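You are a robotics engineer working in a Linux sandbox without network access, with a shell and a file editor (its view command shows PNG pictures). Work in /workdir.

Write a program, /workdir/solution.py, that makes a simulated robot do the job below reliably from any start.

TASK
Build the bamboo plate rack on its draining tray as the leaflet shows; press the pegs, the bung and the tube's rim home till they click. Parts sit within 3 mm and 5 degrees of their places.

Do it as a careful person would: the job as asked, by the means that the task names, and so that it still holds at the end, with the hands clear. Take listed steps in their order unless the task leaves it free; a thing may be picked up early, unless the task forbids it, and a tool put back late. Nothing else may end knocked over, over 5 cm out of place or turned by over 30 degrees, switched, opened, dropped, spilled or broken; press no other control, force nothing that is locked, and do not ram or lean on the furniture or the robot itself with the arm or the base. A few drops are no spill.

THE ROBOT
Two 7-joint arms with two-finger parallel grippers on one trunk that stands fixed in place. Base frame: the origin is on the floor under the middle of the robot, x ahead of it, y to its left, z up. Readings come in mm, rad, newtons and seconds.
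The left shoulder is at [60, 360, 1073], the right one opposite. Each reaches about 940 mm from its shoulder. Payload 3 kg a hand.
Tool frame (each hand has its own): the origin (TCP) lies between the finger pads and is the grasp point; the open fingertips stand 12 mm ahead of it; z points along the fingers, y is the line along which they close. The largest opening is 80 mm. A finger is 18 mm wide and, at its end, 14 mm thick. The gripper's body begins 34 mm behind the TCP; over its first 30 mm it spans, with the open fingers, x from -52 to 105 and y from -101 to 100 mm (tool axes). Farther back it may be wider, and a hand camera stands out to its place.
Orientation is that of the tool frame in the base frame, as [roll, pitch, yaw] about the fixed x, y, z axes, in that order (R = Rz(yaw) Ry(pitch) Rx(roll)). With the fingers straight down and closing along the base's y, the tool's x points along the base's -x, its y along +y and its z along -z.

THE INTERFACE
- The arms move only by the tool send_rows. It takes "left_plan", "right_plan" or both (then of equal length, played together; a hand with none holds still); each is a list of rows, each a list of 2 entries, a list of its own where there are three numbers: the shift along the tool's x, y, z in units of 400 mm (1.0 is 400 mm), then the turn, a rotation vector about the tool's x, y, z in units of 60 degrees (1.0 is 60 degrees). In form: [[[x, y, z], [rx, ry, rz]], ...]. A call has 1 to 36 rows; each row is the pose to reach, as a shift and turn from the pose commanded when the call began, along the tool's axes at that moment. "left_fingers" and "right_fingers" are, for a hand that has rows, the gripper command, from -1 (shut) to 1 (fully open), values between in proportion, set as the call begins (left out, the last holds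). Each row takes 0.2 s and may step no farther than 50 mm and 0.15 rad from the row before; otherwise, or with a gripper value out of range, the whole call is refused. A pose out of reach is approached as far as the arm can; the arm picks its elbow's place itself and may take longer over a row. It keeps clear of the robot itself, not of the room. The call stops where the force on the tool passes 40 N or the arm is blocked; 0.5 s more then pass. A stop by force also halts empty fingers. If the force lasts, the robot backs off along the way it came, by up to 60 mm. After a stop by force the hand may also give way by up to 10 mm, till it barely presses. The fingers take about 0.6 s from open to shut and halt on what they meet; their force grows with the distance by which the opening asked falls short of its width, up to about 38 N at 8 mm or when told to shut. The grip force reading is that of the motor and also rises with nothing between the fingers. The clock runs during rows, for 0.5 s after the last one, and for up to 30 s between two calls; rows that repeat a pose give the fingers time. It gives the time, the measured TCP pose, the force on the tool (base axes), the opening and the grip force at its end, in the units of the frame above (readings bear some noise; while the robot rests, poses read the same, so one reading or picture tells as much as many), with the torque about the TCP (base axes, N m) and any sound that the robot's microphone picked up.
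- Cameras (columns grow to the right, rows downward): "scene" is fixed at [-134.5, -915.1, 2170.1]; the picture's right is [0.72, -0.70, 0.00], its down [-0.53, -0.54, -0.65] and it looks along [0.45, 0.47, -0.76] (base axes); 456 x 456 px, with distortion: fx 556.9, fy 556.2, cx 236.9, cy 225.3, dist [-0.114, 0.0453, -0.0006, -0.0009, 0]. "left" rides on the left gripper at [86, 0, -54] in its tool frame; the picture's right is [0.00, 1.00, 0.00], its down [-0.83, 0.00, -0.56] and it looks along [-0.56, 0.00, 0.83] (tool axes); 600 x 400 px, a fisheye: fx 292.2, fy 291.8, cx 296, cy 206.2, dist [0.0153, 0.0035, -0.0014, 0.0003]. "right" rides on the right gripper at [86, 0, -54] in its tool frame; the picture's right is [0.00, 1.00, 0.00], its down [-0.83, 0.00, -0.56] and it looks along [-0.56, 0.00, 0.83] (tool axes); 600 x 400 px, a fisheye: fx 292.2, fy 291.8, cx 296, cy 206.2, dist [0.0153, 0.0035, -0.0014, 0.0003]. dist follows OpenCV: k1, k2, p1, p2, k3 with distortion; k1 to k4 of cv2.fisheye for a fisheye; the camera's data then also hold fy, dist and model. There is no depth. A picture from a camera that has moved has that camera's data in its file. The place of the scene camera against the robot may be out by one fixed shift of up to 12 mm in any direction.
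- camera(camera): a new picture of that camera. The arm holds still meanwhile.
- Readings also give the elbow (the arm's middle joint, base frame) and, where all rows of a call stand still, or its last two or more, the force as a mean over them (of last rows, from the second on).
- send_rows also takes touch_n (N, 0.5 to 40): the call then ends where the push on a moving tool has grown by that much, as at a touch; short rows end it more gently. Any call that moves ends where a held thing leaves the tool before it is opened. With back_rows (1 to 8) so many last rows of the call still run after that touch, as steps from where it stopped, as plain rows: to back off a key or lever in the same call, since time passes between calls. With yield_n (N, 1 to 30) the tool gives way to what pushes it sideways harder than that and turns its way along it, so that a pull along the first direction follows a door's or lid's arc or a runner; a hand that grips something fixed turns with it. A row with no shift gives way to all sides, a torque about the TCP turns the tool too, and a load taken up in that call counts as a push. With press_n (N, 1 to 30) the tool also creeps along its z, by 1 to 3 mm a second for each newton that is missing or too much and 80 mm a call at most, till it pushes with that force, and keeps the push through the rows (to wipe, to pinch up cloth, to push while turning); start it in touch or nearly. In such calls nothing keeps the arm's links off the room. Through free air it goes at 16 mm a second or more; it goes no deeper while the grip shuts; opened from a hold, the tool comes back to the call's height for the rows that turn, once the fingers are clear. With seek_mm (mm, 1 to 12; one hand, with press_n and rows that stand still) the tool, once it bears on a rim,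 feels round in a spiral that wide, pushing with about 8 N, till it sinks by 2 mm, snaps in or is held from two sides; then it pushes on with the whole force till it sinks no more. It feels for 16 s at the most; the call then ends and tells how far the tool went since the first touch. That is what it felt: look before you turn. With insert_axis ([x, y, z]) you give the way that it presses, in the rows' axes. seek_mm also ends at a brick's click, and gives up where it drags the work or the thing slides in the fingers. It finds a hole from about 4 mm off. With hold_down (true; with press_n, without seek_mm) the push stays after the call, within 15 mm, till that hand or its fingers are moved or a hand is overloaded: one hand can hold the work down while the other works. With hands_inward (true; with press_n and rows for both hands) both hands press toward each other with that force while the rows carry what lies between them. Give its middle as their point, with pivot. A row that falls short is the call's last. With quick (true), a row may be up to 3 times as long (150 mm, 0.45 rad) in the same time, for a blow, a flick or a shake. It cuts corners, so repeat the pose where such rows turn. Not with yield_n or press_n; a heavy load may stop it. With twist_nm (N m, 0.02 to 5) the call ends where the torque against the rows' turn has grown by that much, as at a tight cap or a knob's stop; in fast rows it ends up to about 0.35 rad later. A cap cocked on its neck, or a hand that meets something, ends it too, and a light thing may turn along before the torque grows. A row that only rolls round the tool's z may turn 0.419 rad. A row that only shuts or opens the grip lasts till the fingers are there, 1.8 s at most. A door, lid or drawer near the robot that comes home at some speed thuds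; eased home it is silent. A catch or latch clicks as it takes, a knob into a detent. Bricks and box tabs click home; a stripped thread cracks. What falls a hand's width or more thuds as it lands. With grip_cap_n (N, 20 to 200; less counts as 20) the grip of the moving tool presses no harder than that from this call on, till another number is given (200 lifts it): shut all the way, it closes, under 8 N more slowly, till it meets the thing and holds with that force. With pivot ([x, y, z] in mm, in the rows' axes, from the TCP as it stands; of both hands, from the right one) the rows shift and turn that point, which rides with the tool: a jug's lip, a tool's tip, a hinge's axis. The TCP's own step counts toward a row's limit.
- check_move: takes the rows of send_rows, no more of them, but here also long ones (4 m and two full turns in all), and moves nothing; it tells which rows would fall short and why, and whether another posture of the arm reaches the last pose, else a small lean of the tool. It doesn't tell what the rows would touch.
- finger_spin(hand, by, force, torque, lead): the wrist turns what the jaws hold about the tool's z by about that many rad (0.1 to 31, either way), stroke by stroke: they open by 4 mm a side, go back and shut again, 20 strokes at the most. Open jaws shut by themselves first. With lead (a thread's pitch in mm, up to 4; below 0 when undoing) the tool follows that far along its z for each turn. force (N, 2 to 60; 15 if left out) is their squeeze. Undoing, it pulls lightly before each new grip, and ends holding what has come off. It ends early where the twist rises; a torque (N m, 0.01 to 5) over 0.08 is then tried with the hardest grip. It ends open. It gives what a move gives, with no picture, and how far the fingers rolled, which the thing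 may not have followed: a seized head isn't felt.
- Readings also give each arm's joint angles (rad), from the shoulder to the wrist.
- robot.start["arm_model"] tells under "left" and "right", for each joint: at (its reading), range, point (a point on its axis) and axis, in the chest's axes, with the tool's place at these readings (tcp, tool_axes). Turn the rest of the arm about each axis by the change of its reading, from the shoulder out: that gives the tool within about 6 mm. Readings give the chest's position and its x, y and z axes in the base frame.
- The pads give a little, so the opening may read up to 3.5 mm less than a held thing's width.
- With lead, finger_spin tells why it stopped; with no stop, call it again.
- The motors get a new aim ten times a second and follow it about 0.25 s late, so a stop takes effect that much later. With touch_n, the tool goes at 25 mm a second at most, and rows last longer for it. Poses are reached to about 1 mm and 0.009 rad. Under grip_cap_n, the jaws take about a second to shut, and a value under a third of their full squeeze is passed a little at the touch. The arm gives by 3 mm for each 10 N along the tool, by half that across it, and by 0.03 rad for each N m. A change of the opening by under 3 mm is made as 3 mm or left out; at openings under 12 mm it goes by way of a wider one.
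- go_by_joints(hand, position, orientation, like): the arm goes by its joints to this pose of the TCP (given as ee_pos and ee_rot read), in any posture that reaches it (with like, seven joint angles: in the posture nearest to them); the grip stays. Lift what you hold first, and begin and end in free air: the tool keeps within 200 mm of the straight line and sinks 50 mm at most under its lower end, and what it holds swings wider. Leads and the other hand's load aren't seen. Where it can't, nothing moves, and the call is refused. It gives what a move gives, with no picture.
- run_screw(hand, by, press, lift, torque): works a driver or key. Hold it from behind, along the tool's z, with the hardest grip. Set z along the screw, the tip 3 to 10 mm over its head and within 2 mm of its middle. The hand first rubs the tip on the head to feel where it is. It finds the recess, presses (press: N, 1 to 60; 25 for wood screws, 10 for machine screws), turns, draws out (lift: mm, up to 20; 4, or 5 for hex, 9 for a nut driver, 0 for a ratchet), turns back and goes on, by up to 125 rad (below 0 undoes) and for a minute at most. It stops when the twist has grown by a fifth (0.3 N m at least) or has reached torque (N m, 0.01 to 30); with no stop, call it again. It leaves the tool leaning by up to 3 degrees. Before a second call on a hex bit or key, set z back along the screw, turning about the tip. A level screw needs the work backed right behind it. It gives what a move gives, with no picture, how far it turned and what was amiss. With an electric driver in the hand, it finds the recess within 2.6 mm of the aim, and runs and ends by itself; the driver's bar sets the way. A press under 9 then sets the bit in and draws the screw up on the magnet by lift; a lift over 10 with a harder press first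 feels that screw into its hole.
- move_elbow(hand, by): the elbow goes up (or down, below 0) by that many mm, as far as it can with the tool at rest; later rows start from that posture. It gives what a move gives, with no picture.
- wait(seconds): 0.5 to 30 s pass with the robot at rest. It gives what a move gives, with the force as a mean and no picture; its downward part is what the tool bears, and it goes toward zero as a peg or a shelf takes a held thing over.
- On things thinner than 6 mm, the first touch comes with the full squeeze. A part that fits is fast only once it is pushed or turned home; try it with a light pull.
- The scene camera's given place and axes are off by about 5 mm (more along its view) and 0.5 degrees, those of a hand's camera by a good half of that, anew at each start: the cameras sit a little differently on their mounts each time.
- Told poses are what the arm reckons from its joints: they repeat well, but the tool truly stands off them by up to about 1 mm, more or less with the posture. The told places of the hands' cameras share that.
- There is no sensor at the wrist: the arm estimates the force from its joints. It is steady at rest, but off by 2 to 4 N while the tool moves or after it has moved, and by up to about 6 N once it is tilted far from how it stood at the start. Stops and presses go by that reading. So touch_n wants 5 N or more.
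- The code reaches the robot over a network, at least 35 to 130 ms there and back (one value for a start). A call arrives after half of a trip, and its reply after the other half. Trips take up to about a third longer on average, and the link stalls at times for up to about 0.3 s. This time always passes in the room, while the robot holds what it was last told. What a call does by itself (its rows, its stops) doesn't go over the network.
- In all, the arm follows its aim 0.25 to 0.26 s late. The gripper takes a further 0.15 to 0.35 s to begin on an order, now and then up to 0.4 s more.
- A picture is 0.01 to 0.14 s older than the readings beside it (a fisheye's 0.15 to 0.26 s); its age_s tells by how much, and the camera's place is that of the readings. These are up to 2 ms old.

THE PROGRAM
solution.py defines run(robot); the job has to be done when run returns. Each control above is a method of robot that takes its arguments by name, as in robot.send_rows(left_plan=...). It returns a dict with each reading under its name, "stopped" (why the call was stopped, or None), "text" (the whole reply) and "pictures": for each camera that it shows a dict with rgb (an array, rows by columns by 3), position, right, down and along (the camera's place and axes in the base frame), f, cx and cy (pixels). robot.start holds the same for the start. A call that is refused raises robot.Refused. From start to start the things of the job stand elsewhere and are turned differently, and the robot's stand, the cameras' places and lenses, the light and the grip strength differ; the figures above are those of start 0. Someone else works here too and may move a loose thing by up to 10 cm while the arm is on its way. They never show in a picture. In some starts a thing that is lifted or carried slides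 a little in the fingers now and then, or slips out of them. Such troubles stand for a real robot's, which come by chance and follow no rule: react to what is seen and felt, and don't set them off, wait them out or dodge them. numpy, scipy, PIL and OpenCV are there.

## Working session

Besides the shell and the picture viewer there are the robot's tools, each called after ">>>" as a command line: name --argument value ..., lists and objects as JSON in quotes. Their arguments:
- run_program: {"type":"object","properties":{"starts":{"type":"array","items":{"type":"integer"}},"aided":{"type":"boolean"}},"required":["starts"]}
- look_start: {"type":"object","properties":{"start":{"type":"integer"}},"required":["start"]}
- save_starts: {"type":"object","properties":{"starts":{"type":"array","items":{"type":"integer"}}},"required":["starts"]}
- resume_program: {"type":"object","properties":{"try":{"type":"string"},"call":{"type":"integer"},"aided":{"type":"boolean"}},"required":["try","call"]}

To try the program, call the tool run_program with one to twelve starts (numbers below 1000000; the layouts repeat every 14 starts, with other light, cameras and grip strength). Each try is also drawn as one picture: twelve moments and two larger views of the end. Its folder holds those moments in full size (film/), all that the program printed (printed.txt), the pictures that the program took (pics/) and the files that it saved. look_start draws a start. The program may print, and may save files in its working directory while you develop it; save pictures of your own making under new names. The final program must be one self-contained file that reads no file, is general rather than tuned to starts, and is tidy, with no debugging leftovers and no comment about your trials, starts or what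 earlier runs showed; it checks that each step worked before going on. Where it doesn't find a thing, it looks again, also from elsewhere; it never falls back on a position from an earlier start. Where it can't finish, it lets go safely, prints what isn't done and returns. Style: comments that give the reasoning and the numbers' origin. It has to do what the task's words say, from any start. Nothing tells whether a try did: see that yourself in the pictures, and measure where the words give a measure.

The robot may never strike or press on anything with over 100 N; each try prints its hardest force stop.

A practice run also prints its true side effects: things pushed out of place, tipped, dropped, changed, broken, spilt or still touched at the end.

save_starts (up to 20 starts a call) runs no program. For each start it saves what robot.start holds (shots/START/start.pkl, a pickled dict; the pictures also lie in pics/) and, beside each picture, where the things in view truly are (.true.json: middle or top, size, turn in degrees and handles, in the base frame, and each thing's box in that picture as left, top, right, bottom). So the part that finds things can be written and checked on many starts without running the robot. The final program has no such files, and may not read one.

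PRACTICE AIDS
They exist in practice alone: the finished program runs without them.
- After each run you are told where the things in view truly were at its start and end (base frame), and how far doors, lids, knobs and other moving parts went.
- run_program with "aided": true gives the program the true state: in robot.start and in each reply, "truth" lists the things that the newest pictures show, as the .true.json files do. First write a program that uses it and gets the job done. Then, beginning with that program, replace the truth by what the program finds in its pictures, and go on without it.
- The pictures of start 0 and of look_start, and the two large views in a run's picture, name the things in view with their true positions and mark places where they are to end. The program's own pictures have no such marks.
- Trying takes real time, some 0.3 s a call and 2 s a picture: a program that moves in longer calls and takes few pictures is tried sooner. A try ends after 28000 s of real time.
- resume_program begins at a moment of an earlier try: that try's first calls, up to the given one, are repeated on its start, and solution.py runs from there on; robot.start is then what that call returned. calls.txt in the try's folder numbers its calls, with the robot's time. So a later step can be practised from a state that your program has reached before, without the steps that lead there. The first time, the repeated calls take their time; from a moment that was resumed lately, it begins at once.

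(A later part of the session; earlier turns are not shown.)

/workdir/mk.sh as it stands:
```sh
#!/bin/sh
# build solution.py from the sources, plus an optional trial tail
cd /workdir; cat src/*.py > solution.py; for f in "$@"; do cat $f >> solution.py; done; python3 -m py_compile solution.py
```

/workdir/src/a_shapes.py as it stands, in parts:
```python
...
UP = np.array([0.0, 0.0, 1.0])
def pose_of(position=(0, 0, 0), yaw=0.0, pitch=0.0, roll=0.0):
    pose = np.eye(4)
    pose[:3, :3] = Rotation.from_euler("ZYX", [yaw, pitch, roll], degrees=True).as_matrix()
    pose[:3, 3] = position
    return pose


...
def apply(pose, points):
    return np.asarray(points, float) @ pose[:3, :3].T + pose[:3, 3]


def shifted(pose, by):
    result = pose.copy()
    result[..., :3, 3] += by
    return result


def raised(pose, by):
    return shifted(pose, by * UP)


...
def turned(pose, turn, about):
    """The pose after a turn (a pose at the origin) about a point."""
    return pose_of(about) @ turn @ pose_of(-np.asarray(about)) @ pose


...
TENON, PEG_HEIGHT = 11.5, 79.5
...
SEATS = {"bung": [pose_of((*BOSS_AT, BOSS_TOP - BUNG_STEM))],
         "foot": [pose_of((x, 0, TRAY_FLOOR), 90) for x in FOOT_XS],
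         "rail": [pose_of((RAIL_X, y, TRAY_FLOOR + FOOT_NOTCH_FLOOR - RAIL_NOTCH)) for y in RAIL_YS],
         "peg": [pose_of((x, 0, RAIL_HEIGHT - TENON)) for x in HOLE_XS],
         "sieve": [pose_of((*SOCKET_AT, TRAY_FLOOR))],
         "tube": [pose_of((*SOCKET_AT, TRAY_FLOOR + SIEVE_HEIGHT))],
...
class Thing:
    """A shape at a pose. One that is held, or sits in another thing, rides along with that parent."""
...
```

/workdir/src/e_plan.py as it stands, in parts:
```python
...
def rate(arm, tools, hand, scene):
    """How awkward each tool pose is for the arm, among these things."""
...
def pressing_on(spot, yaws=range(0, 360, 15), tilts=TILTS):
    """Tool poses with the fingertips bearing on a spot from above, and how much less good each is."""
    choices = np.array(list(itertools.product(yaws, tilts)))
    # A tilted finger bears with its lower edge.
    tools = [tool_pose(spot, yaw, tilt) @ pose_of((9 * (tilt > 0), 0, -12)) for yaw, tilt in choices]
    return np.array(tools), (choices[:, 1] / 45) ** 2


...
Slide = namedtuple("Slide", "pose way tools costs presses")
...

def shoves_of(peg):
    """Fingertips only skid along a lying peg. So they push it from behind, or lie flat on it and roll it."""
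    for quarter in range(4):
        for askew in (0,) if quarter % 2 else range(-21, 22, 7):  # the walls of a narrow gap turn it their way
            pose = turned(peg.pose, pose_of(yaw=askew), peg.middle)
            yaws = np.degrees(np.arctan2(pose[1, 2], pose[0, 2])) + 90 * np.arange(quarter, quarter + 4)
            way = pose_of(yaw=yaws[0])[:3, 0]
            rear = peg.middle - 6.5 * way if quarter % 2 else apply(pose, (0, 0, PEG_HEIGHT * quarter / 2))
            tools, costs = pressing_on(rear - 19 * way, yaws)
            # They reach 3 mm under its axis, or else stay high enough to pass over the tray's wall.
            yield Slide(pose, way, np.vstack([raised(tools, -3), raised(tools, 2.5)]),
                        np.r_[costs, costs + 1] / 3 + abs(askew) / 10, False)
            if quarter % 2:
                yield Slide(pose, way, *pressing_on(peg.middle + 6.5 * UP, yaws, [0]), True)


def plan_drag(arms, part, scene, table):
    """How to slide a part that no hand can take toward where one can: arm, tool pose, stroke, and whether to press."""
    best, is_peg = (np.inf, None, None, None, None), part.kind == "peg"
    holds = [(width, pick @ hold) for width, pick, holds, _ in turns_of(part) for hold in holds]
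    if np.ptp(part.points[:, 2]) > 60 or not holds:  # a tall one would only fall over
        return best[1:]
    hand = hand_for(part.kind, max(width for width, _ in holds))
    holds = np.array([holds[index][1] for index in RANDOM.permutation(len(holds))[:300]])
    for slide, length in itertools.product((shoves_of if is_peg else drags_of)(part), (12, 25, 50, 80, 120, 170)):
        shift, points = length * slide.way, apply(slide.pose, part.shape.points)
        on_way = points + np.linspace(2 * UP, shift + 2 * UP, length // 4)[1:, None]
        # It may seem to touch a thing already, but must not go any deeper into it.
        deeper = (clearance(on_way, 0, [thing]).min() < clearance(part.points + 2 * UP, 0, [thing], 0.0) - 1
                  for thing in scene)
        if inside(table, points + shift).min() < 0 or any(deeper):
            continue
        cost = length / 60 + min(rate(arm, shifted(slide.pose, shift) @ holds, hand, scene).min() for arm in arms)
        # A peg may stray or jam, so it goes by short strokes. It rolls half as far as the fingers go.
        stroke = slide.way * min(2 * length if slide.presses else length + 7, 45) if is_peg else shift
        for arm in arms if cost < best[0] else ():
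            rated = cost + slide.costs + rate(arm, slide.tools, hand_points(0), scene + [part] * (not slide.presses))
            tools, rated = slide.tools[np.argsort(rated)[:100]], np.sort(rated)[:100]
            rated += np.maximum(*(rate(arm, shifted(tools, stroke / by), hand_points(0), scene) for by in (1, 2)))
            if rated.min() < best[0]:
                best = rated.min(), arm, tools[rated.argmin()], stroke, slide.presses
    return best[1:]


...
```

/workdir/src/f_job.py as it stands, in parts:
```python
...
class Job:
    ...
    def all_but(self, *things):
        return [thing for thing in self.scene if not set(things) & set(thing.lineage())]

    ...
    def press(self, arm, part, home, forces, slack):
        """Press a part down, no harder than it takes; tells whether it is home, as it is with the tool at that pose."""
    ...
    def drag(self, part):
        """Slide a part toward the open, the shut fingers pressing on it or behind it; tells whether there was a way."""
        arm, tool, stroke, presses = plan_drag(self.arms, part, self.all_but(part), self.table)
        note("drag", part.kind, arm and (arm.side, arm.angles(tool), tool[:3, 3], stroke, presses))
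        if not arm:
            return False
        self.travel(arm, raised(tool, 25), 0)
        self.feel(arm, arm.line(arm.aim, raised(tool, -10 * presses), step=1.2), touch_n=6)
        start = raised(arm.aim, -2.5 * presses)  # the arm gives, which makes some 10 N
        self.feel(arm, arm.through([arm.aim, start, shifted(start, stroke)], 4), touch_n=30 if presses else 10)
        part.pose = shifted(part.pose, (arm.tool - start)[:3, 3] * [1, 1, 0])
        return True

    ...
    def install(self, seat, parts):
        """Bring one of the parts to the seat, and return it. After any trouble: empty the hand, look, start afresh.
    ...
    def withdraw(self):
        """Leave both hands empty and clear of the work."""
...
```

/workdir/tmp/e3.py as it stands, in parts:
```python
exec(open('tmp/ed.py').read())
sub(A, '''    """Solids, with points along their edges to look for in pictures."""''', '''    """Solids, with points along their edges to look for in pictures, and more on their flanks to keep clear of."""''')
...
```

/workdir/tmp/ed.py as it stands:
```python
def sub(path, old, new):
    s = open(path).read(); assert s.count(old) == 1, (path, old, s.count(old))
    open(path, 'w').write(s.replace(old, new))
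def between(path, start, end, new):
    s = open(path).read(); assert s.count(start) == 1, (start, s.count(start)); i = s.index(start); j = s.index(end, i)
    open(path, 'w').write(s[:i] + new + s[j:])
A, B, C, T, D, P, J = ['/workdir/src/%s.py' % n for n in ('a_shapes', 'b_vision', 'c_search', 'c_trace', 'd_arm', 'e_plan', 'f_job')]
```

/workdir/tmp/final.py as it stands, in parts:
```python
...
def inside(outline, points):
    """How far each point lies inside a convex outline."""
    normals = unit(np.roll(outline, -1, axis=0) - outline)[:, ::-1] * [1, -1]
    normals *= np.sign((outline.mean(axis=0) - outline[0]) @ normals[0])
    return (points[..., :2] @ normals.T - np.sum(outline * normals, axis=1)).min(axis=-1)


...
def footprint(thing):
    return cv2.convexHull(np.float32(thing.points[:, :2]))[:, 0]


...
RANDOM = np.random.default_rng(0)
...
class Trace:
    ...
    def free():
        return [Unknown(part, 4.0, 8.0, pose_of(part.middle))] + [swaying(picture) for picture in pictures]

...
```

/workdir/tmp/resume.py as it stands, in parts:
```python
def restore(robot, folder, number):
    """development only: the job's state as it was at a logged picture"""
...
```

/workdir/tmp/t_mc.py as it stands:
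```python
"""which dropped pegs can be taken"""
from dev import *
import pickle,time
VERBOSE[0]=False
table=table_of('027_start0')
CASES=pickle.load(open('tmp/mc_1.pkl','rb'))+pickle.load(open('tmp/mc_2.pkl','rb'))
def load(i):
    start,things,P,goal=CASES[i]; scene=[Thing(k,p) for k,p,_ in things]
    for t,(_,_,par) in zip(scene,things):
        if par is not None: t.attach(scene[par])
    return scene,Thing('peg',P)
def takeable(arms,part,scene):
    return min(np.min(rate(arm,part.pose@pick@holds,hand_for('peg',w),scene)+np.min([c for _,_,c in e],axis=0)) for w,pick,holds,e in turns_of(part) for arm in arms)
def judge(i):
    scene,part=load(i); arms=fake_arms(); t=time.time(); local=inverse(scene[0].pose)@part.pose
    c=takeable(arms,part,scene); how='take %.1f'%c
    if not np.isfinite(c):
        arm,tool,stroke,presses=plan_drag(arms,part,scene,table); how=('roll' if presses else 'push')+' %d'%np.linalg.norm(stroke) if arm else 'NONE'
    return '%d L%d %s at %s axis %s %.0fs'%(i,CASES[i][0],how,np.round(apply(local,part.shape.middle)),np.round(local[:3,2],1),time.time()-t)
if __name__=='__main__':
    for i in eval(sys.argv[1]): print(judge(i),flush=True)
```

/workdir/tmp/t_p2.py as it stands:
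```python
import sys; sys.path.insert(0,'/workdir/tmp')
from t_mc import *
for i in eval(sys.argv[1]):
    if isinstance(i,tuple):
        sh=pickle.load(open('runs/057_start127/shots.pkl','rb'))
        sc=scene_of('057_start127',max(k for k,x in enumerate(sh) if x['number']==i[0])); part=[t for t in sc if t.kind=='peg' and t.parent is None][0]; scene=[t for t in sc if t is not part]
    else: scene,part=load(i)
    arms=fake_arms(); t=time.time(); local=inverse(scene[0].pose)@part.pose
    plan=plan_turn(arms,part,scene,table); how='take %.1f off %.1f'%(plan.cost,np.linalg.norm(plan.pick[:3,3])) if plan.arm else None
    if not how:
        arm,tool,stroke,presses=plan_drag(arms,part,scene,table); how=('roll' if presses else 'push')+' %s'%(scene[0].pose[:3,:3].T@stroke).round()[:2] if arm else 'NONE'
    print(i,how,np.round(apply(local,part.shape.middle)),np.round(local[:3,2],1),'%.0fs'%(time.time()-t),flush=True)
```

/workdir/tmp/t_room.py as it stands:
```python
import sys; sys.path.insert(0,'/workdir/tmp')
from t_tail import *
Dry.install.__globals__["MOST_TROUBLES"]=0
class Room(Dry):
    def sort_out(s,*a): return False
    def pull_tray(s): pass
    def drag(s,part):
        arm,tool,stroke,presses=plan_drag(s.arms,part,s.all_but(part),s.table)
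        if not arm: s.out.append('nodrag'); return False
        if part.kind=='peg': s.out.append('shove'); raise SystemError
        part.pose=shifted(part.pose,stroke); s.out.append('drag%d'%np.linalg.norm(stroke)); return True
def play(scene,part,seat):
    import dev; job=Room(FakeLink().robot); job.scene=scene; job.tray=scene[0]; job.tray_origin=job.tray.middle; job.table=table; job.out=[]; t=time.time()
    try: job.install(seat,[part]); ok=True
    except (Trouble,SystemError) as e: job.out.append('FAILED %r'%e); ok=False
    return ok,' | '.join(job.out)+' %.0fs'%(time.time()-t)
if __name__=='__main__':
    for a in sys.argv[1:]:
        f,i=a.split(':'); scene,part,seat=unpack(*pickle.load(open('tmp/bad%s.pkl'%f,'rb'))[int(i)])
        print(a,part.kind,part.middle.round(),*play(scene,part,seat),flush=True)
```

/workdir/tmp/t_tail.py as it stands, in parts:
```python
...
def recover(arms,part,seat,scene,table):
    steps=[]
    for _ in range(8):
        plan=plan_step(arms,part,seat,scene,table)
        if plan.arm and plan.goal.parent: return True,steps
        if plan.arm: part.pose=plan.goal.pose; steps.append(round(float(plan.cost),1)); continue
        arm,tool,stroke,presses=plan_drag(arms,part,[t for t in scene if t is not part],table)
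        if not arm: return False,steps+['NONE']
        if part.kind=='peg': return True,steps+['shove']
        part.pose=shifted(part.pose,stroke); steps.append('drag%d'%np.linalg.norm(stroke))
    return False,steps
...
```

```bash
cd /workdir; cat > tmp/e4.py <<'EOF'
exec(open('tmp/ed.py').read())
between(P, 'def shoves_of(peg):', 'def plan_drag(', '''def shoves_of(peg):
    """Fingertips only skid along a lying peg. So they push it from behind, or lie flat on it and roll it."""
    # Pushed end on, it may go askew, as the walls of a narrow gap turn it. Across, it may be worked near either end.
    for quarter, askew, along in (*itertools.product((0, 2), range(-21, 22, 7), [0]),
                                  *itertools.product((1, 3), [0], (0, -24, 24))):
        pose, cost = turned(peg.pose, pose_of(yaw=askew), peg.middle), abs(askew) / 10 + abs(along) / 15
        yaws = np.degrees(np.arctan2(pose[1, 2], pose[0, 2])) + 90 * np.arange(quarter, quarter + 4)
        way, spot = pose_of(yaw=yaws[0])[:3, 0], peg.middle + along * pose[:3, 2]
        rear = spot - 6.5 * way if quarter % 2 else apply(pose, (0, 0, PEG_HEIGHT * quarter / 2))
        tools, costs = pressing_on(rear - 19 * way, yaws)
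        # They reach 3 mm under its axis, or else stay high enough to pass over the tray's wall.
        yield Slide(pose, way, np.vstack([raised(tools, -3), raised(tools, 2.5)]),
                    np.r_[costs, costs + 1] / 3 + cost, False)
        if quarter % 2:
            tools, costs = pressing_on(spot + 6.5 * UP, yaws, [0])
            yield Slide(pose, way, tools, costs + cost, True)


''')
sub(P, '''def plan_drag(arms, part, scene, table):
    """How to slide a part that no hand can take toward where one can: arm, tool pose, stroke, and whether to press."""
''', '''def plan_drag(arms, part, scene, table, may_stir):
    """How to slide a part that no hand can take toward where one can: arm, tool pose, stroke, and whether to press.

    If no straight way leads there, it may be stirred: any short stroke can swing it round to where it is free.
    """
''')
sub(P, '''        if inside(table, points + shift).min() < 0 or any(deeper):
            continue
        cost = length / 60 + min(rate(arm, shifted(slide.pose, shift) @ holds, hand, scene).min() for arm in arms)
''', '''        cost = RANDOM.uniform(40, 60) if may_stir and length == 12 else np.inf
        if inside(table, points + shift).min() >= 0 and not any(deeper):
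            takes = [rate(arm, shifted(slide.pose, shift) @ holds, hand, scene) for arm in arms]
            cost = min(cost, length / 60 + np.min(takes))
''')
sub(J, '''        arm, tool, stroke, presses = plan_drag(self.arms, part, self.all_but(part), self.table)
''', '''        # A peg in the tray only gets more hemmed in as the work goes on; elsewhere it may yet come free by itself.
        may_stir = part in self.put_off or (part.kind == "peg" and inside(footprint(self.tray), part.middle) > 0)
        arm, tool, stroke, presses = plan_drag(self.arms, part, self.all_but(part), self.table, may_stir)
''')
EOF
python3 tmp/e4.py; sed -i 's/plan_drag(arms,part,scene,table)/plan_drag(arms,part,scene,table,False)/' tmp/t_p2.py tmp/t_mc.py; sed -i 's/s.all_but(part),s.table)$/s.all_but(part),s.table,False)/' tmp/t_room.py; sed -i 's/if t is not part\],table)$/if t is not part],table,False)/' tmp/t_tail.py
python3 - <<'EOF'
s=open('/workdir/tmp/t_p2.py').read()
s=s.replace("    print(i,how","    if how=='NONE':\n        arm,tool,stroke,presses=plan_drag(arms,part,scene,table,True); how='stir '+(('roll' if presses else 'push')+' %s'%(scene[0].pose[:3,:3].T@stroke).round()[:2] if arm else 'NONE')\n    print(i,how")
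open('/workdir/tmp/t_p2.py','w').write(s)
EOF
(timeout 570 ./py tmp/t_p2.py "[(198,),(215,),2,3,5,7,34]" > tmp/r1.txt 2>&1 &); timeout 570 ./py tmp/t_p2.py "[44,49,59,63,73,82,84]"; sleep 15; cat tmp/r1.txt
```

```text
44 stir NONE [243.  52.  22.] [-0.1  1.  -0. ] 36s
49 stir push [ -7. -18.] [291.  38.   7.] [ 0.1  1.  -0. ] 30s
59 stir push [12. 15.] [274. 193.  15.] [ 0.8  0.6 -0.2] 11s
63 stir push [ 1. 19.] [  1. -64.  11.] [ 1. -0.  0.] 21s
73 push [ 5. 18.] [188. -37.   6.] [-0.4 -0.9  0. ] 13s
82 stir push [ 4. 19.] [-82. 226.   6.] [-0.1  1.   0. ] 13s
84 stir push [-14.  13.] [-66. 300.  21.] [-0.9  0.3  0. ] 17s
(198,) stir push [11. 15.] [107.  -2.  10.] [-0.8  0.6  0. ] 13s
(215,) stir push [-14.  12.] [106.  -6.  10.] [-0.8  0.6  0. ] 14s
2 stir roll [21. 11.] [ 92. -34.  10.] [ 0.5 -0.9  0. ] 19s
3 stir roll [  8. -23.] [  2. -70.  10.] [-0.9 -0.3  0. ] 17s
5 push [  0. -45.] [177.   9.   6.] [-0.  1.  0.] 14s
7 stir push [-0. 19.] [86.  2. 10.] [-0.1  1.   0. ] 16s
34 stir push [-4. 19.] [87. -2. 10.] [ 0.1 -1.   0. ] 18s
```

```bash
cd /workdir; cat > tmp/x_e.py <<'EOF'

def _run(robot):
    job=restore(robot,"057_start127",198)
    part=[t for t in job.scene if t.kind=='peg' and t.parent is None][0]
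    rail=[t for t in job.scene if t.kind=='rail'][0]
    rail=max([t for t in job.scene if t.kind=='rail'],key=lambda t:t.local[1,3])
    seat=Thing("peg", rail.pose @ SEATS["peg"][2], parent=rail)
    try: job.install(seat,[part]); print("installed")
    except Trouble as e: print("gave up",e)
    job.withdraw()
EOF
cat tmp/log.py | tail -20; ./mk.sh tmp/log.py tmp/resume.py tmp/x_e.py; grep -n "camera" runs/057_start127/calls.txt | sed -n '1,3p'; ls runs/057_start127/pics | sed -n '1,3p'
```

```text
        extra = {k.replace(side + "_", ""): (round(v, 2) if isinstance(v, float) else v) for k, v in extra.items()}
        print("   #%d t%.1f %s %s n%d %s p%s F%s q3=%.2f gap%.1f %s" % (_count[0], r["time"], name[:4], side[0], len(a.get(side + "_plan", [])), extra or "",
              np.round(r[side + "_ee_pos"], 1), np.round(r[side + "_ft_force"], 1), r[side + "_joint angles"][2], r[side + "_finger_gap"], text), file=_log, flush=True)
    return r
Link.call = _logged
_picture = Arm.picture
def _numbered(self):
    p = _picture(self); p.number = _count[0]; p.gap_ = self.gap; return p
Arm.picture = _numbered
_init = Job.__init__
def _keep(self, robot):
    _init(self, robot); _job.append(self)
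Job.__init__ = _keep
_run = run
def run(robot):
    try: _run(robot)
    except Exception:
        traceback.print_exc(file=_log); print("CRASH", traceback.format_exc()[-300:])
    finally:
        _log.flush(); pickle.dump(_shots, open("shots.pkl", "wb"))
5:5 15.9 s camera
7:7 18.7 s camera
9:9 21.4 s camera
000_left.json
000_left.png
000_right.json
```

>>> resume_program --try "057_start127" --call 198

```text
start 127: the program ran to its end; ended at 712 s after 102 calls; force stops 0; side effects: none; picture: runs/058_start127/film.png
truly, at the start (base frame, mm): draining tray middle [749.0, -100.0, 751.0], turned -88.0 degrees; rack foot middle [597.0, 28.0, 752.0], turned -105.0 degrees; rack rail middle [793.0, 184.0, 751.0], turned -8.0 degrees; rack foot middle [735.0, 126.0, 752.0], turned 2.0 degrees; rack rail middle [888.0, 377.0, 751.0], turned -147.0 degrees; drain sieve middle [562.0, -290.0, 744.0], turned -8.0 degrees; chopstick tube middle [705.0, -525.0, 792.0], turned -17.0 degrees; rack peg middle [684.0, -311.0, 784.0], turned -95.0 degrees; rack peg middle [728.0, -315.0, 784.0], turned -95.0 degrees; rack peg middle [772.0, -318.0, 784.0], turned -95.0 degrees; rack peg middle [816.0, -322.0, 784.0], turned -95.0 degrees; rack peg middle [860.0, -326.0, 784.0], turned -95.0 degrees; rack peg middle [681.0, -355.0, 784.0], turned -95.0 degrees; rack peg middle [725.0, -359.0, 784.0], turned -95.0 degrees; rack peg middle [769.0, -362.0, 784.0], turned -95.0 degrees; rack peg middle [812.0, -366.0, 784.0], turned -95.0 degrees
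truly, at the end (base frame, mm): draining tray middle [766.0, -88.0, 751.0], turned -83.0 degrees; rack foot middle [773.0, -145.0, 756.0], turned -173.0 degrees; rack rail middle [800.0, -45.0, 765.0], turned -83.0 degrees; rack foot middle [750.0, 45.0, 756.0], turned 7.0 degrees; rack rail middle [724.0, -54.0, 765.0], turned 97.0 degrees; drain sieve middle [562.0, -290.0, 744.0], turned -8.0 degrees; chopstick tube middle [705.0, -525.0, 792.0], turned -17.0 degrees; rack peg middle [791.0, 27.0, 804.0], turned -68.0 degrees; rack peg middle [799.0, -45.0, 804.0], turned -69.0 degrees; rack peg middle [773.0, -318.0, 784.0], turned -95.0 degrees; rack peg middle [817.0, -322.0, 784.0], turned -95.0 degrees; rack peg middle [861.0, -326.0, 784.0], turned -95.0 degrees; rack peg middle [681.0, -354.0, 784.0], turned -95.0 degrees; rack peg middle [725.0, -358.0, 784.0], turned -95.0 degrees; rack peg middle [769.0, -362.0, 784.0], turned -95.0 degrees; rack peg middle [813.0, -366.0, 784.0], turned -95.0 degrees
installed
```

```bash
cd /workdir; ./lg 058_start127 170 | grep -vE "^ *(round|refit|trace|votes|view|tap|sight|held)" | head -50
```

```text
ROOM peg () ()
drag peg (right [138.4 20. 0. ] [720.52 -254.23 766.77] [12.61 14.21 0. ] False)
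 fits tray ((0.93 2939.88))
 fits peg ((0.72 169.26) (0.71 169.48) (0.89 163.30) (0.89 163.17))
 fits peg ((0.90 163.97) (0.73 170.24) (0.89 163.36) (0.89 162.81))
found peg ((peg True)) [765.04 -195.67 749.92] [1. 0. -0.] pic213
ROOM peg () ()
drag peg (right [144.49 20. 0. ] [734.75 -245.62 766.77] [11.03 15.47 0. ] False)
 fits tray ((0.93 2999.93))
 fits peg ((0.94 161.80) (0.94 161.98) (0.78 165.43) (0.78 165.00))
 fits peg ((0.94 161.65) (0.78 164.78) (0.95 160.87) (0.94 160.03))
found peg ((peg True)) [776.94 -183.96 749.92] [1. 0. -0.] pic227
plan peg right 11.86 [49.92 15. -0. ] [90. 15. 0.] [9. 0. 13.08] [580. -120. 746.42] [1. 0. 0.] False
 fits peg ((0.90 63.46))
gripped 11.50 ([0.17 -0.45 -0.25] [-0.09 -0.1 0.01])
 fits peg ((0.88 16.97))
 #236 t571.2 send r n19 {'touch_n': 6} p[579.4 -145.6 755.1] F[0.4 2.5 0.6] q3=0.17 gap11.5 row 14: TOUCH
down peg -0.93 ([-0.93 0.14 -0.15] [-0. -0.11 -0.25])
 fits peg ((0.85 185.65) (0.88 185.60) (0.69 183.63) (0.71 183.86))
 fits peg ((0.87 186.59) (0.73 186.55) (0.87 185.38) (0.88 186.68))
found peg ((peg True)) [581.63 -120.8 746.42] [1. 0. 0.] pic248
plan peg right 5.68 [90.44 45. -0. ] [120. -45. 0.] [9. 0. 52.33] [580. -120. 779.25] [-0. -0. 1.] False
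 fits peg ((0.98 85.13))
gripped 11.90 ([-0.06 -0.59 0.25] [0.11 0.09 0.1 ])
 fits peg ((0.86 50.24))
 #261 t625.4 send r n19 {'touch_n': 6} p[584.4 -128.5 792.5] F[0.1 2.7 2.1] q3=0.91 gap11.9 row 14: TOUCH
down peg 0.04 ([0.24 0.43 0.04] [0.09 -0.09 0.04])
 fits peg ((0.99 136.52) (0.99 136.52) (0.84 129.65) (0.84 129.65))
 fits peg ((0.99 137.15) (0.81 128.66) (0.99 136.47) (0.99 137.52))
found peg ((peg True)) [582.26 -121.16 779.25] [-0. -0. 1.] pic275
plan peg right 0.06 [135.17 20. 0. ] [141.82 20. 0.01] [0. 0. 64.35] [801.44 -46.03 803.25] [0. -0. 1.] True
 fits peg ((1.00 49.03))
gripped 12.20 ([0.32 -0.39 -0.25] [-0.12 0.11 0.24])
 fits tray ((0.84 684.89))
 fits peg ((0.96 28.11))
 #292 t693.4 send r n17 {'touch_n': 7} p[806.6 -44.8 840.8] F[0.6 2. 1.1] q3=0.26 gap12.2 row 7: TOUCH
 #294 t698.5 send r n17 {'touch_n': 7} p[800.1 -45.6 828.8] F[-0.3 2.9 1.6] q3=0.25 gap12.2 row 15: TOUCH
 #295 t701.1 send r n10 {'touch_n': 15} p[800.5 -45.4 828.7] F[0. 2.5 2.7] q3=0.25 gap12.2 row 10: TOUCH
pressed peg 15 -0.20 0
```

```bash
cd /workdir; ./mk.sh tmp/log.py; python3 fin.py tmp/final.py
```

```text
2444 lines; 0 over 120: []
```

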